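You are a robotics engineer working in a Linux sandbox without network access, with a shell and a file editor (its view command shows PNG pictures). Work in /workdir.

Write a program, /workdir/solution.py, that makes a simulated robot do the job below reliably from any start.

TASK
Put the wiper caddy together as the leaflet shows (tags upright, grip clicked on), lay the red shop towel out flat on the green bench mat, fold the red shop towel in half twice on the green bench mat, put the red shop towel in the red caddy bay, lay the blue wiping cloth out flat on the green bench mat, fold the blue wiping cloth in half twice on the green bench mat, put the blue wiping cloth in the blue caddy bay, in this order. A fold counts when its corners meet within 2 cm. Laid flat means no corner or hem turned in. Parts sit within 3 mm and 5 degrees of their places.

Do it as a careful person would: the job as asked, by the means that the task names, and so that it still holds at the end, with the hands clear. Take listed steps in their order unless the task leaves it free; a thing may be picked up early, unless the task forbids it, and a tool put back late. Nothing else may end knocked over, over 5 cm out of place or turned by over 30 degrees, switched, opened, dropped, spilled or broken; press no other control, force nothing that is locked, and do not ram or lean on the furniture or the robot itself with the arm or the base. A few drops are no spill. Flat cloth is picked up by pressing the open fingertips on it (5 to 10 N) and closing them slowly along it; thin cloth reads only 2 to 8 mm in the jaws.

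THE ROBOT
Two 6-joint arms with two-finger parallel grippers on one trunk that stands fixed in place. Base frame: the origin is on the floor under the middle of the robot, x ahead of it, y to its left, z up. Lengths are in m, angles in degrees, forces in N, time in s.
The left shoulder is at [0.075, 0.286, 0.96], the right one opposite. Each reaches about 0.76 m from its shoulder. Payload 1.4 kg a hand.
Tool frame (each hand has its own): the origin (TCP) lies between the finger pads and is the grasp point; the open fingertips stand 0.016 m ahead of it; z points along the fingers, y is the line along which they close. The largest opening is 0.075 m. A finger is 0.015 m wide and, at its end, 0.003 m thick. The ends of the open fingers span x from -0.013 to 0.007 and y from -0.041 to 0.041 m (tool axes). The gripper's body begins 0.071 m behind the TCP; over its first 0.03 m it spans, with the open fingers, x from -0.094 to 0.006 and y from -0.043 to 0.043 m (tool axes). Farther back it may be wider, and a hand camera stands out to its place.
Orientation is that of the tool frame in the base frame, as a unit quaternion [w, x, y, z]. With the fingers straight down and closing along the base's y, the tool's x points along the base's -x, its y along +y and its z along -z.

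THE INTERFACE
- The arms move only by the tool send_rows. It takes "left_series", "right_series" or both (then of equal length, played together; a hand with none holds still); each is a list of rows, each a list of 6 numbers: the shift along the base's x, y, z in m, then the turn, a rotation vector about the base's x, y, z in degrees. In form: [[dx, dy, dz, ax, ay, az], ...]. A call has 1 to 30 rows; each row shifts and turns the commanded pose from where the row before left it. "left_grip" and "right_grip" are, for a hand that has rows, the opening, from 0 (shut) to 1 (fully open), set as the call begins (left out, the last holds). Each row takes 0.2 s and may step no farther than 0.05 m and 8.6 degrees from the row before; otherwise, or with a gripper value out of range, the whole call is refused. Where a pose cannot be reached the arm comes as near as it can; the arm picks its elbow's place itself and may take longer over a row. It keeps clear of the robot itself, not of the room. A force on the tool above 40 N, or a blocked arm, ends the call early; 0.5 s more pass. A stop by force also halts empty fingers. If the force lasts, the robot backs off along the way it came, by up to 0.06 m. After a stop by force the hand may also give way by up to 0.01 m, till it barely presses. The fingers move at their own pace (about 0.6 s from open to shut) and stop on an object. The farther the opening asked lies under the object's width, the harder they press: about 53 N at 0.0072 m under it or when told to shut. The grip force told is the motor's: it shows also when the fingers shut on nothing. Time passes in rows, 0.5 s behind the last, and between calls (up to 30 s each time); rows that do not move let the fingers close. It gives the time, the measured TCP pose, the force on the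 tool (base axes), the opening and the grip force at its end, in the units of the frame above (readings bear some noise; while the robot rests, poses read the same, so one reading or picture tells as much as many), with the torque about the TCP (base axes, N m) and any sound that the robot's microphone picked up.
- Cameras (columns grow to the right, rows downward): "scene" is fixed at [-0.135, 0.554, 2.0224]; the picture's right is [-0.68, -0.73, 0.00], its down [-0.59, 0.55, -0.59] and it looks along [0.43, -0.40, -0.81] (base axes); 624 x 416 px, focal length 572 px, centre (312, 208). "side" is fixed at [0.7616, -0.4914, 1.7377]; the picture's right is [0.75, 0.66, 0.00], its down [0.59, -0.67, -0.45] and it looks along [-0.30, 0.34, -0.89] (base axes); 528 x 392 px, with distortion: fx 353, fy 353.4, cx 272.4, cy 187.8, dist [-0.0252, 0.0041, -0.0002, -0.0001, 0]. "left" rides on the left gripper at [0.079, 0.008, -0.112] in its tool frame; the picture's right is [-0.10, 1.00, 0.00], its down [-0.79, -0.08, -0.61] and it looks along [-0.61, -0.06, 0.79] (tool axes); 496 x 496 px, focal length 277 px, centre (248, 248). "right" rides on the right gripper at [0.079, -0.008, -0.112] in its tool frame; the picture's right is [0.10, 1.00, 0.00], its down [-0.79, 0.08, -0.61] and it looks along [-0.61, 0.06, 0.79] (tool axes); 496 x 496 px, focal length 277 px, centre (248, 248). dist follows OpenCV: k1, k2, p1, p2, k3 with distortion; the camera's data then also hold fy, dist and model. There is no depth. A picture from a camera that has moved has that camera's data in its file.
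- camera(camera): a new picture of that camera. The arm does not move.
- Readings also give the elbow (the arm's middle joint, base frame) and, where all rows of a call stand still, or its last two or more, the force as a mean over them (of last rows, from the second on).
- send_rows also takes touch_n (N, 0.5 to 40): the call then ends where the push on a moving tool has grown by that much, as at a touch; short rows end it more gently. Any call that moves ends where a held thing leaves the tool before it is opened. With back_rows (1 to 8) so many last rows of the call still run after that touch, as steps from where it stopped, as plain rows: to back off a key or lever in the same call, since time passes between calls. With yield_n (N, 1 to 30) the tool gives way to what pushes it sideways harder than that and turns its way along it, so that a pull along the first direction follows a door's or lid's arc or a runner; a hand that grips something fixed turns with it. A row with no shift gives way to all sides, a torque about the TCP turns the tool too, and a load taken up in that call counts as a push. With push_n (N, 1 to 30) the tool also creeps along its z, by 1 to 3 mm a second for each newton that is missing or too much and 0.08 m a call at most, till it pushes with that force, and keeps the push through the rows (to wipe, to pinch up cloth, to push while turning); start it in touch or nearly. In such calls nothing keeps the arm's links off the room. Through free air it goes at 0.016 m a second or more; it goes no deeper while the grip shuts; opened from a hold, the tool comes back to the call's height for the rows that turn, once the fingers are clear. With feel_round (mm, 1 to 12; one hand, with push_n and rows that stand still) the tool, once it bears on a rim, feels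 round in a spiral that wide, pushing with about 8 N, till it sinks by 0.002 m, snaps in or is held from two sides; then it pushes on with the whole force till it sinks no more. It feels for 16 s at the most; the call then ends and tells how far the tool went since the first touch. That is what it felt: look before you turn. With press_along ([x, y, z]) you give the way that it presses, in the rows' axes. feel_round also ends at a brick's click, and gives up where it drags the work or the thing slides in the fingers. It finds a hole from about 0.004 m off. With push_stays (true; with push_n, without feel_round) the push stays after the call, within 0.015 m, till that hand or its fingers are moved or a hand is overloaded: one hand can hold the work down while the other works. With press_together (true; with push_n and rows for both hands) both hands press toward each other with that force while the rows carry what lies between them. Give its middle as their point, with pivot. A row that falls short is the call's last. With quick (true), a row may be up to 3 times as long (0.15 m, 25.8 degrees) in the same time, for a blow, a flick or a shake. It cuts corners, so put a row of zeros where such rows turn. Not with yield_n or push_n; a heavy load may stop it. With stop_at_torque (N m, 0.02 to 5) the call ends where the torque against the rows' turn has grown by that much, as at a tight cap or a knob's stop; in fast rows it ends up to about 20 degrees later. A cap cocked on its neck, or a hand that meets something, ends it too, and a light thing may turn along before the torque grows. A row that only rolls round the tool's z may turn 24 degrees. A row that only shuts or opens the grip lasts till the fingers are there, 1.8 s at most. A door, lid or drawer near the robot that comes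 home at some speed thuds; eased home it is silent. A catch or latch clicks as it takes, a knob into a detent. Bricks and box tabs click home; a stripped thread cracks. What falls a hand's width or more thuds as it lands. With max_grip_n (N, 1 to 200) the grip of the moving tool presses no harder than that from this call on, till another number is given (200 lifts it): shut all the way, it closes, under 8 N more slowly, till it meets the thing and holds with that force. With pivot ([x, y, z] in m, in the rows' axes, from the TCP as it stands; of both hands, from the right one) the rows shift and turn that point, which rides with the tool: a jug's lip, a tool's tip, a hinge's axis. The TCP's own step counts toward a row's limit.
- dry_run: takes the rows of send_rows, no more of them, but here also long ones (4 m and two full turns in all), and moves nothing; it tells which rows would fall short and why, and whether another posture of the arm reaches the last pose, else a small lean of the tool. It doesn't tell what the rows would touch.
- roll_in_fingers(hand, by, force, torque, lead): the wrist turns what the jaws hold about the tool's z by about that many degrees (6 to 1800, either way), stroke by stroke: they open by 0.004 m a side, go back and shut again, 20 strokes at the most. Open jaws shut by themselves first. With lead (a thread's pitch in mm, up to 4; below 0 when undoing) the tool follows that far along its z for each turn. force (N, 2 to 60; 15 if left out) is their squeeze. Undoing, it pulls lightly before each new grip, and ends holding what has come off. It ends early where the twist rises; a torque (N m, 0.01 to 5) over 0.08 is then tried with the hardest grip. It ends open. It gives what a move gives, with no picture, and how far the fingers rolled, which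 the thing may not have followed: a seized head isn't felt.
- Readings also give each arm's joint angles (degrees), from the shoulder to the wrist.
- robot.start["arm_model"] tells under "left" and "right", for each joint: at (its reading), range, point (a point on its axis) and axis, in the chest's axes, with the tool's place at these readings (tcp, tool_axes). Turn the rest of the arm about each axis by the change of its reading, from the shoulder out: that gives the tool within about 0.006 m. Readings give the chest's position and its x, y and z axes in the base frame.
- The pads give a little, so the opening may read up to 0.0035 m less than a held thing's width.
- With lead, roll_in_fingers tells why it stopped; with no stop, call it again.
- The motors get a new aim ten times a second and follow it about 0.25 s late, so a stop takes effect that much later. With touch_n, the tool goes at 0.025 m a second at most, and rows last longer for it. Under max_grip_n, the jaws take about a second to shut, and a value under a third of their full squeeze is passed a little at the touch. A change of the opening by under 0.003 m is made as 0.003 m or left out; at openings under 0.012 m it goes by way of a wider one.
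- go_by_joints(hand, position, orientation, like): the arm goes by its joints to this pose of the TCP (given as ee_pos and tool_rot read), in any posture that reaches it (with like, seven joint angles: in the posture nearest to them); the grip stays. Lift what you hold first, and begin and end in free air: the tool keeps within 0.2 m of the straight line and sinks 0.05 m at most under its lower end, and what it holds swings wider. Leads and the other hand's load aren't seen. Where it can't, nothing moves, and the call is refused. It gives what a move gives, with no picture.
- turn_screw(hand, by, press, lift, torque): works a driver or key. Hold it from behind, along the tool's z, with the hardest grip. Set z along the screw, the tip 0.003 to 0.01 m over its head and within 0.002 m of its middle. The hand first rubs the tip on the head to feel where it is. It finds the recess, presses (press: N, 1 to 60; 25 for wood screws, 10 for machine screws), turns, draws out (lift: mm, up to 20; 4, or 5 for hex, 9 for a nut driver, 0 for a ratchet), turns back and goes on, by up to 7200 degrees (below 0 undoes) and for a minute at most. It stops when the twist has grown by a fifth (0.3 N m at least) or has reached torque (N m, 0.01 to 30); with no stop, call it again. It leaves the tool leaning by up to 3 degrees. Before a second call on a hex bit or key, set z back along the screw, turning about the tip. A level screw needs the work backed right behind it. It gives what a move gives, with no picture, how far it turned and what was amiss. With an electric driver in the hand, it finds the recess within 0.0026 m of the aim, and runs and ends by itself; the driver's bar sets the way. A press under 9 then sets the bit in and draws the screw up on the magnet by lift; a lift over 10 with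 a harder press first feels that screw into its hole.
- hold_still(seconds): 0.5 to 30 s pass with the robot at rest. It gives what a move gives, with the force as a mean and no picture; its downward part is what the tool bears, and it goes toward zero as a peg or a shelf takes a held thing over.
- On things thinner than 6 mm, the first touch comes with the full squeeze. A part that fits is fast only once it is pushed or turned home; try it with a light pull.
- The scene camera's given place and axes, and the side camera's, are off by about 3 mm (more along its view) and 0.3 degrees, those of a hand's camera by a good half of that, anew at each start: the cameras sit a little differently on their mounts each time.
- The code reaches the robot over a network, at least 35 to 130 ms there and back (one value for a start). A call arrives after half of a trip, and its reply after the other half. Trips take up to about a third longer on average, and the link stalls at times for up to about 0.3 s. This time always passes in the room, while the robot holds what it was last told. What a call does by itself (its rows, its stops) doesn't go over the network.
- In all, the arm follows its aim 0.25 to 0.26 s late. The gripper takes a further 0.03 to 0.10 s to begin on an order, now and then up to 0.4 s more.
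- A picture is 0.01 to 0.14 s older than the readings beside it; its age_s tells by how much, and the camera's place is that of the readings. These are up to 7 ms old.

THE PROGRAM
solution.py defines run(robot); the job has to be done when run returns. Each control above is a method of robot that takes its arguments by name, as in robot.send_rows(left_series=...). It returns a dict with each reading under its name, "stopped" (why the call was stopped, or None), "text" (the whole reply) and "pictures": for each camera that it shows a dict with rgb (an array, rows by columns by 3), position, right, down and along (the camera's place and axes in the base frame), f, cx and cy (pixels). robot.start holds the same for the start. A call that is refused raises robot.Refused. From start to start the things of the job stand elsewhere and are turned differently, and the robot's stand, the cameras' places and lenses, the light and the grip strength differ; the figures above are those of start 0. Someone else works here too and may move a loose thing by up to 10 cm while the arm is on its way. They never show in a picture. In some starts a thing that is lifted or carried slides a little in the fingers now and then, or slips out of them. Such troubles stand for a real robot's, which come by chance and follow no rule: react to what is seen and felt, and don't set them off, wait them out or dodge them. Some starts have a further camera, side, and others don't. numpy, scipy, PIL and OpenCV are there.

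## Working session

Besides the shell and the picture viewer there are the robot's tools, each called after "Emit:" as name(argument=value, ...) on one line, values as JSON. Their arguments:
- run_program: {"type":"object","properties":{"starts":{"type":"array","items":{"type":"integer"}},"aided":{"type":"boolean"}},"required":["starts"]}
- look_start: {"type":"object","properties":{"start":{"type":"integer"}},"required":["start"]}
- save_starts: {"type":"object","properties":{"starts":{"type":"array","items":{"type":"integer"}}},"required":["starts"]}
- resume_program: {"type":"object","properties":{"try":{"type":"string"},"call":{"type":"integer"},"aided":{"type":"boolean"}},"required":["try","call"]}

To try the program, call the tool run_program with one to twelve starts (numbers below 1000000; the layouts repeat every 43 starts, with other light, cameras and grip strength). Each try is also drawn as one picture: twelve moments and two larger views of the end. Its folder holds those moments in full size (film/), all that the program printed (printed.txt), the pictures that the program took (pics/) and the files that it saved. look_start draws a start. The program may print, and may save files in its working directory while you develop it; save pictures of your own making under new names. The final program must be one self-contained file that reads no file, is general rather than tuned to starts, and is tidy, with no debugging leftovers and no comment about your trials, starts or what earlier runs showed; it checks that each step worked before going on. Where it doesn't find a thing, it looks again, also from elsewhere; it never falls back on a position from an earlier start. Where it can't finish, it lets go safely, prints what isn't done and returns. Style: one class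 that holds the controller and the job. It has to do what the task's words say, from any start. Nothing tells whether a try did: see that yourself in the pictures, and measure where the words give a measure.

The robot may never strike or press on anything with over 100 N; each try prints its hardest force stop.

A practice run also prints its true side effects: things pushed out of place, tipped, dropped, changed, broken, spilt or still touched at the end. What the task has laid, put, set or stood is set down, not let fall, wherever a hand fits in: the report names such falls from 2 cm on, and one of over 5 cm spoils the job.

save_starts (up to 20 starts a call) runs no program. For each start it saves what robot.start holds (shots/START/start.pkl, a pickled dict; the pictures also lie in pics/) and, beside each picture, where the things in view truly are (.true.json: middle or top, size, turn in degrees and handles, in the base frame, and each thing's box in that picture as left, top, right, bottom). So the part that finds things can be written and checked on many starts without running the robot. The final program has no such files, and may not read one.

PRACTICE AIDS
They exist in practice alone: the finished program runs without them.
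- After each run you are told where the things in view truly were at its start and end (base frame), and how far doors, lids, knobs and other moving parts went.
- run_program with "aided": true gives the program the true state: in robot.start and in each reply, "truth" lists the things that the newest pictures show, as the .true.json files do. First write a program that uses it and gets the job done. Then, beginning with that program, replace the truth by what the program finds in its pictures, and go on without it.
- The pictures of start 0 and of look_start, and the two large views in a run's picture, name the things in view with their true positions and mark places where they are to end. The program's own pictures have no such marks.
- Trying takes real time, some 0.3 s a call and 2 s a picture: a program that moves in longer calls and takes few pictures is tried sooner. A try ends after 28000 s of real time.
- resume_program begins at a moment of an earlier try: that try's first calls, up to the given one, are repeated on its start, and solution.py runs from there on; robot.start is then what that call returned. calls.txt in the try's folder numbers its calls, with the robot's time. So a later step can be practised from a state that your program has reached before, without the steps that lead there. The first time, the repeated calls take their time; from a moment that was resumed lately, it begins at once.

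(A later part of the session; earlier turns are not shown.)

```bash
cd /workdir; awk '/MARK divider/,/MARK grip/' runs/022_start1/dev.txt | grep -v " look " | cut -c1-200; echo; awk '/MARK grip/,/MARK red tag/' runs/022_start11/dev.txt | grep -v " look " | cut -c1-200
```

```text
### MARK divider call 62 real 125 sim 80.8
63 fly 14r 4s t=86 | r [271.3, -269.9, 134.0] e[0.9, -1.3, 4.3] F[0.3, 0.3, 1.4] op 30.2/0  
65 fly 11r 3s t=89 | r [269.7, -273.3, 130.9] e[1.8, 0.4, 2.7] F[1.8, -0.3, 1.7] op 30.2/0  
INSPECT grip 0.6560097841143161 [ 0.3408 -0.2753  0.001 ] 113.30396198019054
GRASP grip 56 12 54 0 180 0.071
67 fly 9r 4s t=95 | r [316.1, -272.7, 72.9] e[0.4, 0.3, 1.4] F[-3.6, -0.4, 0.3] op 70.5/0 {'max_grip_n': 200} 
LAST 0.2515771159571109
69 take_part 2r 1s t=96 | r [317.0, -273.6, 52.1] e[1.3, -1.3, 3.5] F[-1.3, 0.1, 1.1] op 70.5/0  
70 move_on 4r 1s t=98 | r [332.2, -273.7, 27.6] e[1.0, -1.3, 5.3] F[-3.4, 0.4, 0.0] op 70.5/0  
71 take_part 1r 1s t=99 | r [337.0, -273.7, 34.3] e[6.1, -1.1, 12.1] F[0.5, -0.3, 1.9] op 23.2/54  
REPORT 72 grip true [  29. -316.  -73.] yaw 80 tilt 7 caddy [0. 0.]
73 take_part 1r 1s t=100 | r [334.8, -273.8, 31.9] e[3.7, -1.3, 9.6] F[0.0, 0.3, 0.4] op 38.1/0  
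74 take_part 3r 1s t=101 | r [313.8, -274.2, 60.8] e[-0.6, -2.4, -2.0] F[4.0, -0.2, -1.6] op 38.1/0  
75 fly 8r 2s t=103 | r [273.6, -268.7, 128.8] e[1.1, -1.9, -0.6] F[-0.5, 0.3, 0.0] op 30.2/0  
77 fly 11r 2s t=106 | r [271.0, -273.7, 129.2] e[1.1, -1.6, 0.8] F[4.6, 0.1, -0.3] op 30.2/0  
INSPECT grip 0.5683385831800624 [ 0.3563 -0.2722  0.001 ] 170.64654566269738
GRASP grip 56 12 0 0.015 180 0.039
79 fly 8r 3s t=110 | r [315.6, -267.2, 74.5] e[-0.6, 1.0, 2.9] F[0.2, 0.5, 0.2] op 39.2/0 {'max_grip_n': 200} 
LAST 0.2623742472153907
81 take_part 2r 1s t=112 | r [316.2, -267.2, 51.7] e[-0.3, 1.7, 3.1] F[-4.6, -0.4, 1.1] op 39.2/0  
82 move_on 4r 1s t=113 | r [334.1, -270.6, 26.2] e[0.4, 0.5, 3.6] F[-2.9, 1.1, 1.3] op 39.2/0  
83 take_part 1r 1s t=114 | r [335.0, -270.7, 27.2] e[1.5, 0.4, 4.8] F[-0.2, -0.8, 0.8] op 24.3/54  
REPORT 84 grip true [  30. -315.  -74.] yaw 80 tilt 0 caddy [0. 0.]
85 take_part 4r 2s t=115 | r [330.0, -270.9, 46.6] e[-3.7, 0.5, -10.7] F[-1.8, -0.3, -0.5] op 24.3/54  
86 fly 17r 2s t=117 | r [314.8, -264.5, 141.5] e[347.6, -223.3, 101.1] F[-0.1, 0.5, -0.8] op 0.0/39  STOP stopped in row 4 (right hand): the held thing left the tool; the commanded pose is now the mea
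    >> ['stopped in row 4 (right hand): the held thing left the tool; the commanded pose is now the measured one']
89 move_on 72r 12s t=134 | r [-28.0, -38.7, 32.5] e[4.4, -0.3, 7.1] F[-0.9, -0.7, 0.2] op 0.0/40  
90 set_on_mat 1r 1s t=135 | r [-27.9, -38.7, 32.5] e[4.6, -0.4, 7.1] F[-0.4, 0.3, -0.7] op 38.1/0  
91 set_on_mat 3r 1s t=136 | r [-62.3, -37.5, 51.1] e[3.6, -0.3, 4.0] F[-0.1, -0.6, -1.0] op 38.1/0  
92 fly 10r 2s t=138 | r [-17.5, -30.0, 157.0] e[1.3, 0.3, 5.8] F[0.0, -0.8, 0.2] op 30.0/0  
94 fly 11r 2s t=141 | r [-18.9, -42.4, 153.4] e[2.6, 0.2, 2.7] F[0.4, 0.1, -0.6] op 30.0/0  
INSPECT grip 0.006254169432550294 [-0.0161 -0.049   0.001 ] 71.6096452691657
96 fly 7r 2s t=144 | r [79.6, -118.4, 251.8] e[2.7, -0.0, 6.0] F[-4.2, -2.1, -1.0] op 0.0/42  
98 fly 8r 2s t=146 | r [124.0, -333.3, 250.9] e[1.8, -1.3, 5.3] F[-4.2, -0.1, -1.5] op 0.0/41  
100 fly 8r 2s t=149 | r [80.0, -412.0, 262.7] e[3.8, 0.7, 3.9] F[0.2, -0.1, -0.3] op 0.0/42  
102 fly 7r 2s t=151 | r [-49.0, -425.8, 271.1] e[3.3, -0.1, 4.2] F[1.5, -1.1, -0.2] op 0.0/42  
104 fly 12r 5s t=156 | r [273.1, -253.9, 140.1] e[4.0, -1.9, 10.4] F[3.9, 0.1, 0.2] op 30.0/0  
106 fly 11r 3s t=159 | r [270.4, -256.0, 136.0] e[3.7, 0.5, 7.8] F[-2.1, 0.1, 0.0] op 30.0/0  
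INSPECT grip 0.5592339370306832 [ 0.3405 -0.2574  0.001 ] 148.90399733396117
GRASP grip 52 12 0 0.028 180 0.039
108 fly 12r 4s t=164 | r [298.3, -236.2, 83.0] e[4.0, -1.7, 9.9] F[-0.1, 0.4, 1.1] op 38.9/0 {'max_grip_n': 200} 
LAST 0.44527076545703803
110 take_part 2r 1s t=165 | r [297.6, -235.4, 60.2] e[3.6, -1.7, 10.1] F[-2.2, -0.4, 0.6] op 38.9/0  
111 move_on 5r 2s t=166 | r [307.5, -235.3, 25.4] e[2.4, 0.8, 9.4] F[-2.2, -0.1, 0.0] op 38.9/0  
112 take_part 1r 1s t=167 | r [308.9, -235.2, 25.2] e[3.8, 1.1, 9.2] F[0.1, 0.6, 0.6] op 24.6/54  
REPORT 113 grip true [  49. -301.  -74.] yaw 57 tilt 1 caddy [0. 0.]
114 take_part 4r 2s t=169 | r [304.7, -235.9, 47.0] e[-0.4, 0.4, -3.6] F[-0.1, 0.4, -1.4] op 24.6/54  
115 fly 17r 6s t=173 | r [-42.7, -20.3, 42.9] e[-0.5, -1.3, 4.5] F[-0.7, -1.4, 1.6] op 24.6/54  
116 move_on 4r 2s t=174 | r [-40.8, -18.2, 26.9] e[1.5, -1.3, 6.8] F[-1.1, -0.7, -0.3] op 24.6/54  
117 set_on_mat 1r 1s t=175 | r [-39.9, -17.4, 27.1] e[2.4, -0.5, 7.0] F[0.6, -0.3, 1.3] op 38.6/0  
118 set_on_mat 3r 1s t=176 | r [-70.6, -8.1, 46.8] e[1.4, -2.9, 2.8] F[0.1, 0.1, -0.4] op 38.6/0  
119 fly 11r 3s t=179 | r [-17.5, -29.6, 157.3] e[1.3, 0.8, 6.2] F[1.3, 0.6, -0.5] op 30.5/0  
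121 fly 11r 2s t=182 | r [-19.8, -42.5, 154.3] e[1.6, 0.0, 3.5] F[0.9, 1.4, 0.0] op 30.5/0  
INSPECT grip 0.6077000262873358 [-0.007  -0.0396  0.001 ] 147.80760455291886
GRASP grip 0 0 0 0 0 0.039
123 fly 16r 4s t=186 | r [-2.9, -41.5, 86.8] e[3.5, -1.2, 9.6] F[-1.4, -1.7, 0.1] op 39.4/0 {'max_grip_n': 200} 
LAST 0.49946887303489895
125 take_part 2r 1s t=188 | r [-3.7, -40.9, 62.8] e[3.5, -1.0, 8.8] F[0.1, 0.5, 0.1] op 39.4/0  
126 move_on 6r 2s t=189 | r [-5.5, -40.0, 21.9] e[5.1, -1.1, 8.7] F[1.5, 0.2, -0.2] op 39.4/0  
127 take_part 1r 1s t=190 | r [-7.2, -40.0, 21.5] e[3.4, -1.1, 8.3] F[-1.0, -0.1, -0.2] op 23.0/54  
REPORT 128 grip true [264.  48. -72.] yaw 58 tilt 0 caddy [0. 0.]
129 take_part 4r 2s t=192 | r [-8.8, -42.2, 48.6] e[2.0, -3.4, 0.8] F[0.5, 1.0, -2.0] op 23.0/54  
### MARK taken call 129 real 264 sim 191.8
131 fly 38r 13s t=201 | r [43.7, -304.1, 142.1] e[2.5, -0.9, 8.1] F[0.4, 0.4, 0.6] op 23.0/54  
REPORT 133 grip true [-1. -3. 50.] yaw 0 tilt 1 caddy [0. 0.] belief [-1.  -4.1 47.2] [-0.3  0.6  0.1]
134 fit_in 2r 1s t=202 | r [42.1, -305.1, 127.9] e[2.1, -1.8, 8.7] F[1.7, -0.2, -0.5] op 23.0/55  
135 move_on 3r 2s t=203 | r [39.8, -304.1, 109.8] e[2.0, -2.7, 6.6] F[-2.7, -0.6, -0.9] op 23.0/54  
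REPORT 136 grip true [-0.  2. 17.] yaw 0 tilt 0 caddy [0. 0.] belief [-1.1  0.2 14.9] [ 0.2  0.3 -0.1]
137 move_on 2r 2s t=204 | r [41.7, -302.5, 106.7] e[3.9, -1.7, 13.3] F[0.4, -1.2, 3.6] op 23.0/54  
REPORT 138 grip true [ 1.  0. 14.] yaw 0 tilt 1 caddy [0. 0.] belief [ 0.7 -2.  11.8] [-0.3 -0.1  0.1]
139 fit_in 13r 4s t=207 | r [45.4, -304.1, 107.1] e[6.6, -1.2, 12.2] F[1.1, -0.9, 2.1] op 23.0/54  
REPORT 140 grip true [-1. -4. 14.] yaw 0 tilt 2 caddy [0. 0.] belief [-1.  -5.9 12.1] [-1.2  0.3 -0.1]
141 fit_in 12r 4s t=210 | r [45.5, -302.6, 107.4] e[6.7, -1.3, 12.5] F[1.5, -0.6, 3.6] op 23.0/54  
REPORT 142 grip true [ 0. -4. 14.] yaw 0 tilt 2 caddy [0. 0.] belief [ 0.4 -6.  12.4] [-1.2  0.3 -0.2]
143 fit_in 12r 4s t=213 | r [45.7, -304.6, 107.0] e[6.9, 0.3, 12.1] F[0.6, 0.0, 3.1] op 23.0/54  
REPORT 144 grip true [-1. -4. 14.] yaw 0 tilt 2 caddy [0. 0.] belief [-1.5 -6.2 12.1] [-1.2  0.2 -0.2]
145 fit_in 13r 4s t=217 | r [45.7, -300.1, 106.8] e[6.8, -0.8, 12.0] F[1.6, -0.9, 3.3] op 23.0/54  
REPORT 146 grip true [ 3. -4. 14.] yaw 0 tilt 2 caddy [0. 0.] belief [ 3.  -6.2 11.9] [-1.2  0.2 -0.3]
147 fit_in 13r 4s t=220 | r [45.1, -305.8, 106.8] e[6.3, 1.2, 12.0] F[0.9, 0.2, 2.8] op 23.0/54  
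REPORT 148 grip true [-2. -4. 14.] yaw 0 tilt 1 caddy [0. 0.] belief [-2.7 -5.5 11.9] [-0.9  0.1 -0.2]
REPORT 149 grip true [-2. -4. 14.] yaw 0 tilt 1 caddy [0. 0.] belief [-2.7 -5.5 11.9] [-0.9  0.1 -0.2]
150 fit_in 5r 2s t=222 | r [39.9, -303.6, 130.2] e[0.1, 0.3, 1.6] F[0.0, 0.1, -0.9] op 23.0/54  
151 fly 14r 4s t=225 | r [-78.1, -252.9, 326.6] e[2.4, -0.5, 5.5] F[-0.3, -0.4, -0.8] op 0.0/36  STOP stopped in row 14 (right hand): the held thing left the tool; the commanded pose is now the measur
    >> ['heard: thud', 'stopped in row 14 (right hand): the held thing left the tool; the commanded pose is now the measured one']
154 fly 20r 4s t=230 | r [41.0, -69.3, 50.7] e[2.3, 0.7, 4.5] F[3.0, 1.6, -0.4] op 0.0/36 | l [-15.3, 67.1, 214.8] e[0.2, 0.9, 2.7] F[-1.1, 0.4, -0.8] op 75.1/0  
157 park 15r 3s t=234 | l [-163.2, 433.4, 254.0] e[0.4, -0.9, 4.2] F[0.7, 0.4, 1.5] op 75.1/0  
INHAND grip [0.0, 0.04] (array([ 0.8, -0.7,  2. ]), array([0.1, 0.6, 0.1])) (array([-1.3, -0.8, 10.2]), array([ 0. , -0.3,  0.1]))
158 fly 18r 3s t=238 | r [41.1, -303.0, 137.2] e[0.6, -0.2, 3.3] F[-0.1, -0.4, 0.9] op 0.0/36  
ERR DROPPED grip
### MARK grip call 158 real 335 sim 238.3

### MARK grip call 107 real 206 sim 137.6
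108 fly 19r 5s t=143 | r [92.0, -433.4, 200.5] e[0.5, 3.0, 1.8] F[-0.5, 0.3, -0.2] op 30.2/0  
110 fly 11r 3s t=146 | r [85.4, -438.3, 196.1] e[1.0, 1.6, -2.5] F[0.6, -0.3, -0.4] op 30.2/0  
INSPECT red tag 0.5268589806214761 [ 0.0966 -0.4548  0.006 ] 179.7150361034519
GRASP red tag 12 0 0 0 180 0.019
112 fly 6r 2s t=149 | r [91.1, -453.3, 123.6] e[0.7, 1.6, 4.3] F[2.6, -2.3, 0.4] op 19.1/0 {'max_grip_n': 200} 
LAST 0.5321134979640466
114 take_part 2r 1s t=150 | r [90.3, -454.0, 99.1] e[0.0, 0.8, 2.8] F[-1.3, 1.2, -0.8] op 19.1/0  
115 move_on 5r 2s t=152 | r [94.4, -455.3, 65.4] e[-0.2, 0.6, 3.5] F[-0.9, -0.3, 0.4] op 19.1/0  
116 take_part 1r 1s t=153 | r [94.8, -455.8, 65.7] e[0.3, 0.1, 3.8] F[2.5, -2.5, 1.4] op 3.1/54  
REPORT 117 red tag true [ 155. -254.    2.] yaw 0 tilt 0 caddy [-0. -0.]
118 take_part 4r 2s t=154 | r [92.8, -453.7, 93.6] e[-1.7, 2.1, -3.3] F[-3.9, 2.3, -0.8] op 3.1/53  
### MARK taken call 118 real 228 sim 154.2
119 fly 13r 6s t=157 | r [-60.3, -202.6, 122.1] e[-0.6, 0.2, 1.7] F[0.8, 0.1, 0.2] op 3.1/53  
REPORT 121 red tag true [ 1.  0. 59.] yaw 0 tilt 0 caddy [-0. -0.] belief [ 2.3 -0.4 58.7] [ 0.4 -0.3  0.3]
122 fit_in 2r 1s t=159 | r [-58.4, -196.4, 111.9] e[-2.1, 0.1, 0.4] F[-1.0, -0.9, -0.2] op 3.1/53  
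123 move_on 2r 2s t=160 | r [-55.7, -195.9, 108.2] e[-1.7, 0.7, 3.2] F[-1.1, -0.2, 1.5] op 2.9/54  
REPORT 124 red tag true [ 3.  5. 18.] yaw 0 tilt 49 caddy [-0. -0.] belief [-5.1  5.5 45.6] [-0.  11.6  0.1]
125 move_on 20r 7s t=164 | r [-58.0, -199.2, 105.5] e[3.0, 3.1, 27.2] F[-4.0, 1.0, 24.8] op 3.0/54  
REPORT 126 red tag true [ 3.  4. 17.] yaw 2 tilt 48 caddy [-0. -0.] belief [ 5.5  3.3 42.1] [ 1.  -0.9 -0.4]
REPORT 127 red tag true [ 3.  4. 17.] yaw 2 tilt 48 caddy [-0. -0.] belief [ 5.5  3.3 42.1] [ 1.  -0.9 -0.4]
128 fit_in 5r 2s t=166 | r [-63.6, -199.0, 114.9] e[-0.9, 2.4, -0.4] F[0.6, 0.1, 0.1] op 3.0/53  
129 fly 7r 2s t=168 | r [-94.1, -211.0, 317.4] e[-0.4, 4.7, 2.1] F[-0.3, 0.1, -0.2] op 2.9/53  
132 fly 19r 6s t=173 | r [40.3, -68.5, 95.6] e[2.4, 1.7, 11.3] F[1.0, -0.4, 7.4] op 2.9/53 | l [-18.0, 65.9, 212.9] e[-1.3, 0.7, -0.1] F[-0.3, 0.2, 0.8] op 75.0/0  
135 park 15r 5s t=177 | l [-115.4, 593.9, 251.1] e[-1.1, -0.4, 1.0] F[0.5, 0.2, 0.8] op 75.0/0  
INHAND red tag [0.37, 0.39] (array([ -2.3,   0.2, -10.8]), array([ 1.2, -2.8, -0.5])) (array([-10.4,   0.1,  -9.5]), array([ 1.2,  6.8, -0.3]))
136 fly 10r 4s t=180 | r [-53.8, -201.2, 134.9] e[1.9, 0.9, 3.8] F[-0.4, 0.1, -1.0] op 2.9/53  
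REPORT 138 red tag true [ 4. -1. 46.] yaw -1 tilt 53 caddy [-0. -0.] belief [ 2.8 -0.1 60.8] [-0.2 -0.  -0.1]
139 fit_in 2r 2s t=181 | r [-47.9, -194.4, 122.2] e[0.3, 2.1, 1.3] F[-2.0, -0.4, -1.2] op 2.9/53  
140 move_on 2r 1s t=182 | r [-46.8, -195.7, 116.5] e[1.6, 2.7, 2.9] F[-0.3, 0.3, 0.1] op 2.9/53  
REPORT 141 red tag true [ 2.  6. 29.] yaw 0 tilt 64 caddy [-0. -0.] belief [-3.7  5.9 44.5] [ 0.1 11.2 -0.1]
142 move_on 20r 7s t=187 | r [-56.2, -202.8, 101.0] e[2.0, 1.5, 12.0] F[0.1, -0.2, 8.0] op 2.9/53  
REPORT 143 red tag true [ 1. -1. 13.] yaw 0 tilt 53 caddy [-0. -0.] belief [ 0.5 -1.  27. ] [ 0.2 -0.1 -0. ]
REPORT 144 red tag true [ 1. -1. 13.] yaw 0 tilt 53 caddy [-0. -0.] belief [ 0.5 -1.  27. ] [ 0.2 -0.1 -0. ]
145 fit_in 5r 2s t=189 | r [-57.5, -199.2, 124.5] e[-0.7, 2.4, -1.4] F[0.2, 0.3, -1.6] op 2.9/53  
146 fly 7r 3s t=191 | r [-93.1, -213.2, 312.8] e[0.7, 2.3, -2.4] F[-0.2, 0.2, -1.1] op 2.9/53  
149 fly 19r 6s t=196 | r [44.3, -71.4, 97.9] e[0.5, -1.0, 2.9] F[-0.7, -0.5, -0.3] op 2.9/53 | l [-18.0, 63.9, 214.9] e[-1.5, -1.5, 2.2] F[-0.8, 1.2, -1.1] op 75.0/0  
152 park 15r 5s t=200 | l [-114.3, 594.1, 250.5] e[-0.0, -0.3, 0.4] F[1.1, 1.0, -0.1] op 75.0/0  
INHAND red tag [0.38, 0.4] (array([0. , 0.3, 0. ]), array([ 1.3, -0.1, -0.4])) (array([ -1.2,   0.8, -13.8]), array([0.8, 0.3, 0.1]))
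153 fly 10r 4s t=202 | r [-54.8, -200.7, 133.3] e[0.5, 1.1, 2.2] F[0.3, -0.5, 0.3] op 2.9/53  
REPORT 155 red tag true [ 3.  0. 45.] yaw -1 tilt 53 caddy [-0. -0.] belief [ 2.2  0.2 59.3] [-0.7 -0.2 -0. ]
156 fit_in 2r 2s t=203 | r [-49.0, -195.4, 122.1] e[-0.5, 1.4, 1.3] F[-1.9, 1.0, 0.4] op 2.9/53  
157 move_on 2r 1s t=204 | r [-46.4, -196.3, 116.4] e[1.4, 1.6, 2.8] F[0.0, 0.0, 0.7] op 2.9/53  
REPORT 158 red tag true [ 3.  5. 29.] yaw 0 tilt 64 caddy [-0. -0.] belief [-3.1  5.6 44.4] [ 0.2 11.2 -0.1]
159 move_on 20r 6s t=209 | r [-56.3, -202.1, 101.1] e[1.9, 1.0, 11.9] F[0.3, 0.0, 9.1] op 2.9/53  
REPORT 160 red tag true [ 1. -1. 13.] yaw 0 tilt 53 caddy [-0. -0.] belief [ 0.6 -0.9 27.1] [-0.3 -0.1 -0. ]
REPORT 161 red tag true [ 1. -1. 13.] yaw 0 tilt 53 caddy [-0. -0.] belief [ 0.6 -0.9 27.1] [-0.3 -0.1 -0. ]
162 fit_in 5r 3s t=211 | r [-57.6, -200.7, 124.3] e[-0.6, 0.9, -1.6] F[-0.2, 0.3, -0.3] op 2.9/53  
163 fly 7r 3s t=212 | r [-76.1, -206.8, 243.3] e[17.7, 7.9, -71.3] F[2.1, 0.1, 0.4] op 0.0/41  STOP stopped in row 4 (right hand): the held thing left the tool; the commanded pose is now the measured 
    >> ['heard: thud', 'stopped in row 4 (right hand): the held thing left the tool; the commanded pose is now the measured one']
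166 fly 19r 5s t=217 | r [45.4, -70.5, 96.7] e[1.6, -0.0, 1.6] F[0.0, 0.0, 0.7] op 0.0/40 | l [-18.8, 66.5, 213.5] e[-2.4, 1.0, 0.7] F[-1.3, 0.7, -1.4] op 75.0/0  
169 park 15r 3s t=221 | l [-115.2, 594.7, 250.9] e[-1.0, 0.4, 0.7] F[0.5, -0.1, -0.2] op 75.0/0  
INHAND red tag [0.01, 0.01] (array([ 2.1,  0.5, -3.8]), array([-0.1,  0.5, -0. ])) (array([ 3. ,  0.2, -5.4]), array([-0.,  1., -0.]))
170 fly 10r 3s t=224 | r [-53.4, -203.1, 132.0] e[1.9, -1.3, 0.9] F[0.1, -0.3, 0.4] op 0.0/40  
ERR DROPPED red tag
### MARK red tag call 170 real 348 sim 223.6
```

```bash
cd /workdir; for f in e2 e4 e5 e6 e8 e10 e12; do echo "## $f"; cat exp/$f.py | cut -c1-240; done; ls runs | tr '\n' ' '; nproc
```

```text
## e2
def pinch(j,G,w=0.035,z=0.002):
    P={h:j.tips_at(h,at_height(p,z),yaw) for h,(p,yaw) in G.items()}
    j.move({h:[shifted(P[h],0.09*Z),shifted(P[h],0.02*Z)] for h in P},openings={h:w for h in P})
    j.move({h:shifted(P[h],-0.007*Z) for h in P},speed=0.06)
    for h in P: j.picture(h)
    j.set_fingers({h:0 for h in P})
    j.shift(P,0.04*Z,speed=0.1)
    for h in P: j.picture(h)
def top(j,h='left',y=0.05):
    j.move({h:j.view_pose(h,[0,y,0],0.45,0)}); j.look(h); C=j.true(j.nm,'own_corners'); say(j.robot.n,'TOP',C.tolist(),j.robot.truth[j.nm]['lies_open']); return C
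def run(robot):
    j=Dev(robot); j.calibrate(); j.set_fingers({'left':0.075}); j.mark('cal')
    s=int(os.getcwd().split('start')[-1]); col='red' if s in(1,19) else 'blue'; j.nm=NAME[col]
    c=j.true(j.nm); C=j.true(j.nm,'own_corners'); h='left'; k=np.argmax(length(C-c)); d=unit(at_height(c-C[k],0))
    p=C[k]+0.02*d
    yaw=heading(d)
    if j.tips_at(h,p,yaw) is None: yaw=j.bearing(h,p)
    pinch(j,{h:(p,yaw)},z=0)
    j.move({h:[j.reach_down(h,at_height(c,0.42)),j.reach_down(h,[0,0.05,0.46])]})
    j.move({'right':j.within_reach('right',(np.array([-0.05,-0.2,0.30]),hand_rotation(70,75)))}); j.look('right'); say(k,j.tips(h),j.true(j.nm,'own_corners').tolist())
    j.park('right')
    j.move({h:[j.reach_down(h,[0.03,-0.12,0.40]),j.reach_down(h,[-0.08,0.26,0.03])]},speed=0.15)
    j.set_fingers({h:0.05}); j.shift([h],0.1*Z); C=top(j); j.mark('laid')
    for rep in range(2):
        i=max(range(4),key=lambda i:abs(C[i][1]-C[(i+1)%4][1])-0.3*(C[i][0]+C[(i+1)%4][0])); a,b=sorted([i,(i+1)%4],key=lambda i:-C[i][1]); c=j.true(j.nm)
        G={}
        for h,k in zip(HANDS,(a,b)):
            d=unit(at_height(c-C[k],0)); G[h]=(C[k]+0.02*d,j.bearing(h,C[k])+np.clip(wrap(heading(d)-j.bearing(h,C[k]),180),-50,50))
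        say('pair',a,b,G)
        pinch(j,G)
        def both(x,z,w,lean=0): return {h:j.tips_pose(h,np.array([x,SIDE[h]*w/2,z]),hand_rotation(-SIDE[h]*35,lean)) for h in HANDS}
        j.move(both(0,0.33,0.18))
        for w in (0.20,0.22,0.24):
            j.move(both(0,0.33,w),rest=2); j.picture('side'); say(w,j.true(j.nm,'own_corners').tolist())
        j.picture('scene')
        j.move(both(0.15,0.30,0.22))
        W=[both(0.12,0.24,0.22),both(-0.13,0.012,0.22)]
        j.move({h:[w[h] for w in W] for h in HANDS},speed=0.15)
        j.set_fingers({h:0.04 for h in HANDS}); j.shift(HANDS,0.08*Z); j.park('right'); C=top(j,y=0); j.mark('flat')
## e4
def quality(c):
    return np.exp(-((c['angle']-90)/20)**2)*min(1,c['runs'][0]/0.06)*min(1,c['runs'][1]/0.06)+0.35*np.clip((100-c['angle'])/30,0,1)*(1-np.exp(-((c['angle']-90)/20)**2))
def pairs(cloth):
    O=cloth['outline']; L=CLOTH_SIDE[cloth['colour']]; out=[]
    for a,b in itertools.permutations(cloth['corners'],2):
        d=length(b['point']-a['point'])
        if d<0.11: continue
        arc=np.roll(O,-a['index'],0)[:(b['index']-a['index'])%len(O)]
        bulge=(-cross(unit(b['point']-a['point']),arc-a['point'])).max()
        e=np.exp(-bulge/0.025)*((d/L)**2 if d<L+0.012 else 0.15)
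        out.append(((0.25+quality(a))*(0.25+quality(b))*(0.15+e),a,b))
    return sorted(out,key=lambda t:-t[0])
def spot(c,other,var):
    u=unit(other['point']-c['point']); n=np.array([-u[1],u[0]]); n=n*np.sign(n@c['inward'])
    if var=='C' or c['angle']<70 or abs(c['inward']@n)<0.45: return c['point']+0.012*c['inward'],heading(u)+wrap(heading(c['inward'])+90-heading(u),180)
    if var=='A': return c['point']+0.018*c['inward']+0.008*n,heading(u)
    if var=='B': return c['point']+0.018*c['inward']-0.007*n,heading(u)
def spread(j,cloth,var):
    best=None
    for score,a,b in pairs(cloth)[:6]:
        for l,r in ((a,b),(b,a)):
            if abs(wrap(heading(l['point']-r['point'])-90))>105: continue
            P,cost=j.pinch_poses({'left':spot(l,r,var),'right':spot(r,l,var)})
            if P and (best is None or score/(1+0.04*cost)>best[0]): best=(score/(1+0.04*cost),P,l,r,cost)
    if best is None: say('NO PAIR'); return drag(j,cloth)
    _,P,l,r,cost=best
    say('PAIR',best[0],cost,[(c['point'],int(c['angle']),c['runs']) for c in (l,r)])
    pickle.dump((j.robot.n,P),open('plans.pkl','ab'))
    ok=j.pinch(P,0.032)
    for h in HANDS: j.picture(h)
    if not ok:
        say('MISSED'); j.shift(HANDS,-0.025*Z); j.let_go(HANDS); return
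    line=j.tips('left')-j.tips('right'); w=length(line); rot=90-heading(line)
    yaws={h:np.clip(j.wrist_state(h,P[h])[3]+wrap(rot),-28*SIDE[h]-98,-28*SIDE[h]+98) for h in HANDS}
    def both(x,z,w): return {h:j.tips_pose(h,np.array([x,SIDE[h]*w/2+max(0,w-0.26)/2,z]),hand_rotation(yaws[h])) for h in HANDS}
    def go(W,**o): return j.move({h:[p[h] for p in W] for h in HANDS},**o)
    go([{h:shifted(j.aim(h),0.08*Z) for h in HANDS},both(0.02,0.34,w-0.01)])
    go([both(0.02,0.34,0.34)],speed=0.025,touch_n=2.5)
    w=length(j.tips('left')-j.tips('right')); say('WIDTH',w); w-=0.004
    j.picture('scene'); say(j.true(j.nm,'own_corners').tolist())
    go([both(0.15,0.31,w),both(0.13,0.25,w),both(-0.11,0.025,w),both(-0.125,0.003,w)],speed=0.18)
    say('op',[j.opening(h) for h in HANDS])
    j.let_go(HANDS)
def drag(j,cloth):
    h='left'
    for c in sorted(cloth['corners'],key=lambda c:-(length(c['point']-cloth['middle'])+0.06*quality(c))):
        P,cost=j.pinch_poses({h:(c['point']+0.014*c['inward'],heading(c['inward'])+90)},(0,-30,30,-60,60,90))
        if P and cost<5: break
    j.park('right')
    pickle.dump((j.robot.n,P),open('plans.pkl','ab'))
    ok=j.pinch(P,0.032); j.picture(h)
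    if not ok: say('MISSED'); return
    j.move({h:[j.reach_down(h,at_height(0.6*cloth['middle']+0.4*c['point'],0.40)),j.reach_down(h,[0.0,-0.13,0.41]),j.reach_down(h,[-0.0,0.16,0.06]),j.reach_down(h,[-0.0,0.20,0.024])]},speed=0.2)
    j.let_go([h],0.04)
def run(robot):
    j=Dev(robot); j.calibrate(); j.set_fingers({'left':0.0}); j.mark('cal')
    s=int(os.getcwd().split('start')[-1]); col=('red','blue')[s%2]; var='ABC'[s//2%3]; j.nm=NAME[col]; say('VAR',col,var)
    cloth=j.whole_cloth(col,[]); drag(j,cloth)
    for rep in range(7):
        cloth=j.survey(col); say('TOP',j.robot.n,'%.4f'%cloth['area'],j.robot.truth[j.nm]['lies_open'],j.true(j.nm,'own_corners').round(3).tolist())
        pickle.dump((j.robot.n,cloth),open('cloths.pkl','ab'))
        if rep==6 or time.time()-j.t0>1300: break
        spread(j,cloth,var); j.mark('laid')
## e5
def run(robot):
    j=Dev(robot); j.restore('008_start9',129); col='blue'; top(j,col); k=0
    for w,mode,slow in itertools.product((0.02,0.032,0.045),('d7','d13','p5','p9'),(0,1)):
        P=both(j,-0.08+0.16*((k*7)%24)/23,MAT_TOP,0.2,0.012,22); k+=1
        go(j,[up(P,0.03),up(P,0.015)],openings={h:w for h in P})
        j.move_on(up(P,{'d7':-0.007,'d13':-0.013}.get(mode,-0.004)),speed=0.08)
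        o={'push_n':int(mode[1])} if mode[0]=='p' else {}
        if o: j.set_fingers({h:w for h in P},rows=5,**o)
        F=[j.reading[h+'_ft_force'][2] for h in P]; z=[j.tips(h)[2]*1000 for h in P]
        j.set_fingers({h:0 for h in P},rows=7 if o else 1,max_grip_n=20 if slow else 200,**o)
        F2=[j.reading[h+'_ft_force'][2] for h in P]; op=[j.opening(h)*1000 for h in P]
        j.shift(P,0.035*Z,speed=0.1); sync(j,P)
        say('TRIAL',w,mode,slow,'F',F,F2,'z',np.round(z,1),'op',np.round(op,1),np.round([j.opening(h)*1000 for h in P],1))
        if max(j.opening(h) for h in P)>0.0005:
            j.move_on(up(P,-0.005),speed=0.08); j.set_fingers({h:w+0.008 for h in P},max_grip_n=200)
        if k%8==0: j.shift(P,0.05*Z); top(j,col); j.mark()
## e6
def trial(j,h,p,yaw,ws,tilt=0):
    R=hand_rotation(yaw)@turn(X,tilt); P={h:(np.array([*p,0.004])-FINGERTIP*R[:,2],R)}
    go(j,[up(P,0.1),up(P,0.012)],openings={h:ws[0]})
    j.move_on(up(P,-0.008),speed=0.04); j.picture(h)
    for w in ws[1:]: j.set_fingers({h:w}); j.picture(h)
    j.shift(P,0.04*Z,speed=0.1); j.picture(h)
    j.shift(P,-0.04*Z,speed=0.04)
    for w in (0.015,0.03,0.045,0.06): j.set_fingers({h:w}); j.picture(h)
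    j.shift(P,0.04*Z,speed=0.1); j.picture(h)
    j.shift(P,0.1*Z); j.park(h)
def run(robot):
    j=Dev(robot); j.restore('008_start9',129); col='blue'; j.park('right')
    trial(j,'left',(0.01,0.132),-90,(0.045,0.03,0.015,0))
    trial(j,'right',(0.12,-0.11),90,(0.045,0.03,0.015,0))
    trial(j,'left',(0.135,0.14),-90,(0.045,0.03,0.015,0))
    top(j,col)
## e8
def C(j,t): say('C',t,j.true(j.nm,'own_corners').round(3).tolist())
def run(robot):
    j=Dev(robot); j.restore('012_start5',116); j.robot.n=124; sync(j,HANDS)
    w=0.25
    go(j,[both(j,0.18,0.29,w),both(j,0.18,0.245,w),both(j,0.13,0.205,w),both(j,-0.06,0.04,w),both(j,-0.1,0.012,w)],speed=0.18)
    j.let_go(HANDS); top(j,'blue')
    for k,p in enumerate(j.true(j.nm,'own_corners')):
        h='left' if p[1]>0 else 'right'
        j.move({h:j.view_pose(h,p,0.2,None,10),OTHER[h]:j.park_pose(OTHER[h])},openings={h:0.075}); j.picture(h); say('PIC',j.robot.n)
    j.mark()
## e10
def run(robot):
    j=Dev(robot); j.calibrate(); j.mark('cal'); R='right'
    def shot(tag,h,t,d,yaw,slant):
        p=j.view_pose(h,t,d,yaw,slant); a=j.aim(h)
        j.move({h:[(at_height(a[0],max(a[0][2],0.125)),a[1]),(at_height(p[0],max(p[0][2],0.125)),p[1]),p]},openings={h:0.03}); v=j.look(h); say('SHOT',tag,v['n'],j.wrist_state(h,p).round())
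    shot('wide',R,(-0.02,-0.48,0.03),0.36,-70,25); shot('wide',R,(0.15,-0.46,0.03),0.38,-50,30); shot('wide',R,(0.25,-0.35,0.03),0.4,None,30); shot('wide',R,(0.22,-0.1,0.0),0.4,None,30)
    P={n:j.true(n) for n in ('divider','red tag','blue tag','carry grip')}; Yw={n:j.robot.truth[n]['yaw'] for n in P}
    g=P['carry grip']; shot('grip',R,g,0.24,None,30); shot('grip',R,g,0.22,j.bearing(R,g)-70,30)
    shot('blue',R,at_height(P['blue tag'],0.06),0.22,Yw['blue tag'],30); shot('blue',R,at_height(P['blue tag'],0.06),0.22,Yw['blue tag']-50,35)
    for n,k in (('red tag','red'),('divider','div')):
        t=at_height(P[n],0.065)
        for dy,sl in ((45,40),(0,25),(-50,35),(-90,45))[::1 if k=='red' else -1]: shot(k,R,t,0.2,Yw[n]+dy,sl)
    if int(os.getcwd().split('start')[-1])<3:
        C=lambda *p: carried(j.caddy,p)
        shot('slot',R,C(0,-0.095,0.04),0.175,-90,5); shot('slot',R,C(0,-0.095,0.04),0.16,-30,30); shot('slot',R,C(0,0.095,0.04),0.165,90,5); shot('slot',R,C(0,0.095,0.04),0.14,90,35); shot('slot',R,C(0,0.095,0.04),0.14,10,40)
        shot('pocket',R,C(0.097,0.105,0.04),0.15,0,30); shot('pocket',R,C(-0.097,0.105,0.04),0.165,-90,3); shot('pocket',R,C(-0.097,0.105,0.03),0.14,-90,50); shot('pocket',R,C(0.097,0.105,0.03),0.14,-90,50)
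    j.move({R:shifted(j.aim(R),0.1*Z)}); j.mark('end')
## e12
def tips4(cloth):
    """extreme points: far-left, near-left, near-right, far-right"""
    o=cloth['outline']; a=wrap(cv2.minAreaRect(o.astype(np.float32))[2],90)
    D=[toward(a+45+90*k)[:2] for k in range(4)]
    return [o[(o@d).argmax()] for d in D],D
def tip_pose(j,h,p,way):
    b=j.bearing(h,at_height(p,0)); best=None
    for off in (0,20,-20,40,-40,60,-60):
        pose=j.tips_pose(h,at_height(p,CLOTH_TOP),hand_rotation(b+off)); pose=shifted(pose,(j.touch_height(pose[1])-CLOTH_TOP)*Z)
        if j.trunk_gap(h,pose)>0.03: return pose
    return pose
def drag(j,spots,ways,dist,force,mu=0.8):
    P={h:tip_pose(j,h,spots[h],ways[h]) for h in spots}
    j.move({h:[shifted(p,0.1*Z),shifted(p,0.014*Z)] for h,p in P.items()},openings=dict.fromkeys(P,0.0))
    trail={h:j.aim(h)[0]-j.pose(h)[0] for h in P}
    j.press(P,force)
    j.move({h:shifted(j.pushing(h,shifted(p,at_height(ways[h]*dist[h],0)),force*(at_height(mu*ways[h],-1))),trail[h]) for h,p in P.items()},speed=0.04)
    j.move({h:[shifted(j.pose(h),z*Z) for z in (0.012,0.08)] for h in P},speed=0.12)
def stretch(j,cloth,k,force):
    C,D=tips4(cloth); idx={'left':k,'right':k+2}; u=unit(C[k]-C[k+2])
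    goal=[np.array([0,0.005])+d*CLOTH_SIDE/2**0.5 for d in D]
    lack=CLOTH_SIDE*2**0.5-length(C[k]-C[k+2]); say('LACK',lack)
    go_={h:goal[i]+0.004*D[i]-C[i] for h,i in idx.items()}
    drag(j,{h:C[i]-0.014*D[i] for h,i in idx.items()},{h:unit(g) for h,g in go_.items()},{h:length(g) for h,g in go_.items()},force)
def run_cloth(robot):
    j=Dev(robot); j.restore('016_start11',199); col='blue'; j.nm=NAME[col]
    cloth=top(j,col)
    for k in (0,1,0):
        stretch(j,cloth,k,3.0); cloth=top(j,col); j.mark('s')
run_parts=run
def run(robot):
    (run_cloth if robot.start['time']>1 else run_parts)(robot)
003_start0 004_start0 004_start1 004_start2 004_start8 005_start1 005_start2 006_start0 006_start1 006_start19 006_start25 007_start0 008_start0 008_start1 008_start10 008_start11 008_start2 008_start3 008_start4 008_start5 008_start6 008_start7 008_start8 008_start9 009_start9 010_start9 011_start9 012_start0 012_start1 012_start10 012_start11 012_start2 012_start3 012_start4 012_start5 012_start6 012_start7 012_start8 012_start9 013_start5 014_start5 015_start12 015_start13 015_start14 015_start15 015_start16 015_start17 015_start18 015_start19 015_start20 015_start21 015_start22 015_start23 016_start0 016_start1 016_start10 016_start11 016_start2 016_start3 016_start4 016_start5 016_start6 016_start7 016_start8 016_start9 017_start0 017_start1 017_start10 017_start11 017_start13 017_start16 017_start19 017_start2 017_start21 017_start25 017_start3 017_start4 018_start0 018_start1 018_start19 018_start3 018_start8 018_start9 019_start0 019_start1 019_start11 019_start14 019_start19 019_start2 019_start22 019_start25 019_start3 019_start4 019_start5 019_start8 020_start11 021_start11 022_start0 022_start1 022_start11 022_start19 022_start2 022_start25 022_start3 022_start5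 2
```

```bash
cd /workdir; cat dev/dv.py dev/logbot.py dev/crop.py tools/mont.py; grep -v " look " runs/021_start11/dev.txt | cut -c1-120 | sed -n 1,45p; ls runs/021_start11/pics | head -40 | tr '\n' ' '
```

```text
import sys,pickle,cv2,numpy as np
sys.path.insert(0,'/workdir/dev'); sys.path.insert(0,'/workdir/tools')
from lib import *
from mont import montage
from logbot import load
np.set_printoptions(precision=4,suppress=True,linewidth=200)
def views(run,pics=True):
    out={}
    with open('/workdir/runs/%s/views.pkl'%run,'rb') as f:
        while True:
            try: v=pickle.load(f)
            except Exception: break
            out[v['n']]=v
    for v in out.values(): v['run']=run; v['gain']=next((u['gain'] for u in out.values() if u['name']==v['name'] and u.get('gain') is not None),1)
    if pics:
        for v in out.values(): fill(v)
    return out
def fill(v):
    rgb=cv2.imread('/workdir/runs/%s/im/%04d_%s.png'%(v['run'],v['n'],v['name']))[...,::-1]
    v['image']=rgb.astype(np.float32)*v.get('gain',1); v.update(colour_masks(v['image'])); return v
def bgr(im): return np.ascontiguousarray(np.clip(im,0,255).astype(np.uint8)[...,::-1])
def label(i,t,y=12):
    cv2.putText(i,t,(3,y),0,0.42,(0,0,0),3);cv2.putText(i,t,(3,y),0,0.42,(0,255,255),1); return i
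class Off(CaddyJob):
    def __init__(s,v):
        s.bench=v['bench']; s.caddy=v['caddy']; s.v=v
        s.play={h:np.zeros(6) for h in HANDS}; s.error={h:np.zeros(len(ERROR_SPREAD)) for h in HANDS}
    def pose(s,h): return s.v['hands'][h][0]
    def opening(s,h): return s.v['hands'][h][1]
_fill=fill
def fill(v):
    _fill(v); j=Off(v); name=v['name']
    balls=[b for h in HANDS if h!=name for b in zip(*j.balls(h,j.pose(h)))]
    v['clear']=1-hidden_pixels(v,j.opening(name) if name in HANDS else 0,balls); return v
def true(v,name,key='centre'): return np.array(v['truth'][name][key])-np.array(v['truth']['green bench mat']['top'])+MAT_TOP*Z
NAME = {'red': 'red shop towel', 'blue': 'blue wiping cloth'}
import pickle,time,numpy as np,cv2,os
class Log:
    """dev wrapper: records every call"""
    def __init__(s,robot):
        s._r=robot; s.start=robot.start; s.Refused=robot.Refused; s.n=0; s.f=open('log.pkl','wb'); s.t0=time.time()
        os.makedirs('im',exist_ok=True)
        s.truth={}
        s._rec('start',{},robot.start,0)
    def _rec(s,name,kw,r,dt):
        d=dict(r); P={}
        for c,p in (r.get('pictures') or {}).items():
            p=dict(p); fn='im/%04d_%s.png'%(s.n,c); cv2.imwrite(fn,p.pop('rgb')[...,::-1],[cv2.IMWRITE_PNG_COMPRESSION,1]); p['file']=fn; P[c]=p
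        d['pictures']=P
        for t in r.get('truth') or []: s.truth[t['name']]=t
        pickle.dump((s.n,name,kw,d,dt),s.f); s.f.flush()
    def __getattr__(s,name):
        fn=getattr(s._r,name)
        def call(**kw):
            t=time.time(); s.n+=1
            r=fn(**kw); s._rec(name,kw,r,time.time()-t); return r
        return call
def load(run,pics=True):
    out=[]
    with open(run+'/log.pkl','rb') as f:
        while True:
            try: e=pickle.load(f)
            except Exception: break
            if pics:
                for p in e[3]['pictures'].values(): p['rgb']=cv2.imread(run+'/'+p['file'])[...,::-1].copy()
            out.append(e)
    return out
"""crop.py run cols size x y z half n..."""
from dv import *
V=views(sys.argv[1],False); S=int(sys.argv[3]); p=np.array(sys.argv[4:7],float); half=float(sys.argv[7]); ims=[]
for n in map(int,sys.argv[8:]):
    v=fill(V[n]); c=project(v,p); r=half/((p-v['camera'][0])@v['camera'][1][:,2])*v['focus'][0]; k=S/2/r
    ims.append(label(cv2.warpAffine(bgr(v['image']),np.array([[k,0,S/2-k*c[0]],[0,k,S/2-k*c[1]]]),(S,S),flags=cv2.INTER_CUBIC),'%d %s'%(n,v['name'])))
cv2.imwrite('/workdir/v/a.png',montage(ims,int(sys.argv[2])))
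import sys,cv2,numpy as np
def montage(ims,cols,scale=1):
    h=max(i.shape[0] for i in ims); w=max(i.shape[1] for i in ims)
    rows=(len(ims)+cols-1)//cols
    M=np.zeros((rows*h,cols*w,3),np.uint8)
    for k,i in enumerate(ims):
        if i.ndim==2: i=cv2.cvtColor(i,cv2.COLOR_GRAY2BGR)
        r,c=divmod(k,cols); M[r*h:r*h+i.shape[0],c*w:c*w+i.shape[1]]=i
    if scale!=1: M=cv2.resize(M,None,fx=scale,fy=scale,interpolation=cv2.INTER_AREA if scale<1 else cv2.INTER_CUBIC)
    return M
if __name__=='__main__':
    out,cols,scale=sys.argv[1],int(sys.argv[2]),float(sys.argv[3])
    ims=[]
    for f in sys.argv[4:]:
        i=cv2.imread(f)
        if scale!=1: i=cv2.resize(i,None,fx=scale,fy=scale,interpolation=cv2.INTER_AREA if scale<1 else cv2.INTER_CUBIC)
        lab='/'.join([p for p in f.split('/') if p not in('pics','film','shots')][-2:])[:-4]
        cv2.putText(i,lab,(3,12),0,0.42,(0,0,0),3);cv2.putText(i,lab,(3,12),0,0.42,(0,255,255),1); ims.append(i)
    cv2.imwrite(out,montage(ims,cols))
200 survey 1r 1s t=318 | l [-129.9, 128.4, 325.9] e[0.0, -1.7, -4.0] F[0.3, 0.3, -0.2] op 0.0/39 | r [-127.8, -129.4, 33
TOP 202 0.0598 0.8 [[-0.114, 0.136, 0.004], [-0.137, -0.125, 0.007], [0.093, -0.157, 0.009], [0.105, 0.112, 0.02]]
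203 drag 10r 3s t=321 | l [-99.8, 124.1, 35.1] e[2.6, 0.6, -1.1] F[-0.3, 0.6, 0.9] op 0.0/40 | r [-119.4, -119.1, 38.7] 
204 press 4r 4s t=323 | l [-102.2, 121.3, 22.3] e[4.5, -2.4, 6.9] F[0.6, -0.1, 7.5] op 0.0/40 | r [-122.9, -117.2, 20.6]
205 drag 17r 10s t=326 | l [-129.3, 120.8, 21.8] e[41.3, -12.3, 8.5] F[3.2, -0.3, 4.0] op 0.0/40 | r [-123.4, -128.8, 20
    >> ["left hand out of reach, approached as far as the arm can: row 13 (row 13: the arm would meet the robot's body; 
206 drag 3r 3s t=327 | l [-129.4, 120.8, 21.7] e[19.9, -1.9, -0.4] F[2.5, -1.0, 5.2] op 0.0/39 | r [-127.1, -132.8, 20.7
    >> ["left hand out of reach, approached as far as the arm can: row 1 (row 1: the arm would meet the robot's body; sh
207 drag 3r 3s t=328 | l [-138.9, 125.8, 22.8] e[-10.9, 3.6, -58.9] F[1.7, -2.4, 1.2] op 0.0/40 | r [-127.1, -134.5, 34.
    >> ["left hand out of reach, approached as far as the arm can: row 1 (row 1: the arm would meet the robot's body; sh
208 survey 12r 5s t=330 | l [-143.3, 133.0, 326.3] e[-12.4, 3.3, -3.7] F[-1.1, 1.2, -1.2] op 0.0/39 | r [-128.1, -132.5,
TOP 210 0.0642 0.86 [[-0.151, 0.136, 0.003], [-0.143, -0.126, 0.008], [0.093, -0.157, 0.009], [0.105, 0.112, 0.02]]
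211 pinch 14r 3s t=335 | l [66.3, 109.7, 36.6] e[-8.7, 3.9, 2.8] F[0.4, -0.5, 0.9] op 36.0/0 | r [63.7, -133.5, 37.5] e[
212 press 9r 5s t=337 | l [72.0, 106.9, 22.2] e[2.7, -10.4, 32.7] F[-1.6, 0.8, 8.6] op 35.9/0 | r [59.9, -135.7, 19.2] e
213 pinch 1r 15s t=343 | l [80.6, 104.9, 21.9] e[11.5, -12.4, 32.3] F[0.2, 0.3, 7.8] op 0.0/22 | r [60.0, -136.2, 19.2] 
214 pinch 2r 4s t=344 | l [64.0, 115.3, 30.8] e[-11.3, 8.8, -10.3] F[-0.4, -0.3, -0.8] op 0.0/23  STOP stopped in row 2 
    >> ['stopped in row 2 (left hand): the held thing left the tool; the commanded pose is now the measured one']
215 pinch 3r 3s t=346 | l [76.8, 104.5, 37.7] e[1.5, -1.9, 4.2] F[1.3, -1.1, -0.1] op 42.1/0 {'max_grip_n': 200} 
216 press 9r 7s t=348 | l [75.5, 107.5, 22.0] e[16.2, -15.8, 33.6] F[1.4, -1.2, 8.3] op 42.1/0  
217 pinch 1r 18s t=354 | l [77.9, 104.8, 21.9] e[18.5, -18.5, 33.5] F[-0.1, 0.2, 8.5] op 3.2/9 {'max_grip_n': 200} 
218 pinch 4r 5s t=355 | l [73.5, 104.9, 48.4] e[-1.4, -1.2, -2.6] F[-1.5, 1.9, -0.2] op 3.2/9 | r [70.4, -136.9, 67.2] e
PINCH2 True [0.0032, 0.0023]
219 go 8r 6s t=357 | l [-79.6, 124.1, 300.4] e[1.2, -3.7, -0.9] F[-0.7, -0.3, -0.1] op 3.2/9 | r [-68.9, -119.9, 320.2] 
220 go 1r 2s t=358 | l [-79.3, 126.2, 303.5] e[2.4, -13.4, 2.4] F[1.4, -3.5, 2.2] op 3.2/8 | r [-70.3, -126.0, 321.1] e[
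WIDTH 0.2621969846376588 0.24515387179683504
221 go 14r 8s t=362 | l [60.8, 126.8, 57.8] e[1.1, -9.5, 2.3] F[1.1, -2.1, -0.1] op 3.2/9 | r [70.6, -121.6, 72.7] e[11.
222 go 4r 5s t=363 | l [34.7, 126.7, 27.4] e[3.4, -10.8, 3.6] F[1.3, -1.8, 0.4] op 3.2/9 | r [41.1, -123.6, 41.5] e[11.1
225 go 2r 3s t=364 | l [34.6, 126.2, 30.0] e[4.2, -4.0, 5.6] F[0.2, 0.0, 0.0] op 24.3/0 | r [41.1, -122.8, 42.5] e[11.2,
226 go 4r 2s t=365 | l [0.4, 128.3, 113.8] e[-2.5, -1.2, -1.6] F[-0.7, 2.2, -0.6] op 24.3/0 | r [12.8, -123.3, 133.4] e[
227 survey 10r 2s t=368 | l [-128.8, 128.7, 329.7] e[0.3, -1.8, -0.3] F[1.2, -1.8, 1.7] op 0.0/38 | r [-116.7, -130.4, 3
TOP 229 0.0535 0.72 [[-0.102, 0.132, 0.003], [-0.074, -0.131, 0.003], [0.079, -0.129, 0.003], [0.081, 0.131, 0.003]]
### MARK s call 229 real 128 sim 368.1
230 drag 11r 2s t=372 | l [65.5, 122.6, 39.4] e[-3.3, -1.9, 2.4] F[-2.9, 2.5, 0.3] op 0.0/38 | r [92.1, -117.3, 41.7] e[
231 press 6r 4s t=373 | l [71.7, 124.3, 23.8] e[1.4, -6.2, 14.7] F[2.1, -1.2, 4.1] op 0.0/38 | r [91.9, -119.2, 20.2] e[
232 drag 9r 7s t=376 | l [140.7, 165.7, 20.8] e[-18.7, -12.9, 9.7] F[-2.7, 0.7, 0.6] op 0.0/38 | r [172.0, -104.7, 18.1]
233 drag 2r 2s t=377 | l [158.3, 174.8, 19.2] e[-5.1, -5.6, 7.4] F[-4.9, 2.1, 2.8] op 0.0/38 | r [191.1, -102.5, 16.1] e
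234 drag 3r 1s t=378 | l [157.6, 172.9, 76.3] e[-0.8, -2.2, -2.5] F[3.4, -2.6, 1.0] op 0.0/38 | r [189.5, -105.1, 72.9] 
235 survey 11r 2s t=381 | l [-129.0, 130.0, 327.9] e[0.1, -0.7, -2.0] F[0.7, 0.7, -1.5] op 0.0/38 | r [-130.7, -132.6, 3
TOP 237 0.0522 0.73 [[-0.103, 0.117, 0.003], [-0.07, -0.132, 0.008], [0.126, -0.127, 0.003], [0.081, 0.132, 0.003]]
238 pinch 16r 4s t=386 | l [-72.9, 106.8, 35.6] e[2.2, 0.8, 2.2] F[1.2, -0.3, 0.7] op 36.0/0 | r [-28.0, -106.0, 37.8] e
239 press 7r 6s t=388 | l [-74.6, 105.0, 22.4] e[10.7, -12.2, 21.8] F[1.6, -0.9, 7.5] op 36.0/0 | r [-30.9, -105.3, 20.5
240 pinch 1r 14s t=393 | l [-74.3, 105.2, 22.0] e[11.2, -11.8, 21.4] F[0.5, 0.6, 8.2] op 2.2/47 | r [-31.4, -105.2, 20.3
241 pinch 3r 4s t=394 | l [-74.4, 106.0, 48.6] e[1.6, 0.3, -2.0] F[0.6, -0.9, -0.2] op 2.2/47 | r [-31.8, -105.3, 51.7] 
PINCH2 True [0.0022, 0.0023]
242 go 8r 6s t=397 | l [74.6, 117.3, 300.9] e[-1.0, 0.7, 1.0] F[-2.9, 2.0, -2.0] op 2.2/47 | r [73.9, -104.4, 304.6] e[-
234_right.json 234_right.png 236_left.json 236_left.png 237_right.json 237_right.png 244_left.json 244_left.png 245_right.json 245_right.png 260_left.json 260_left.png 261_right.json 261_right.png 265_left.json 265_left.png 266_right.json 266_right.png 274_left.json 274_left.png 275_right.json 275_right.png 285_left.json 285_left.png 286_right.json 286_right.png 290_left.json 290_left.png 291_right.json 291_right.png 299_left.json 299_left.png 300_right.json 300_right.png 310_left.json 310_left.png 311_right.json 311_right.png 315_left.json 315_left.png 
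```

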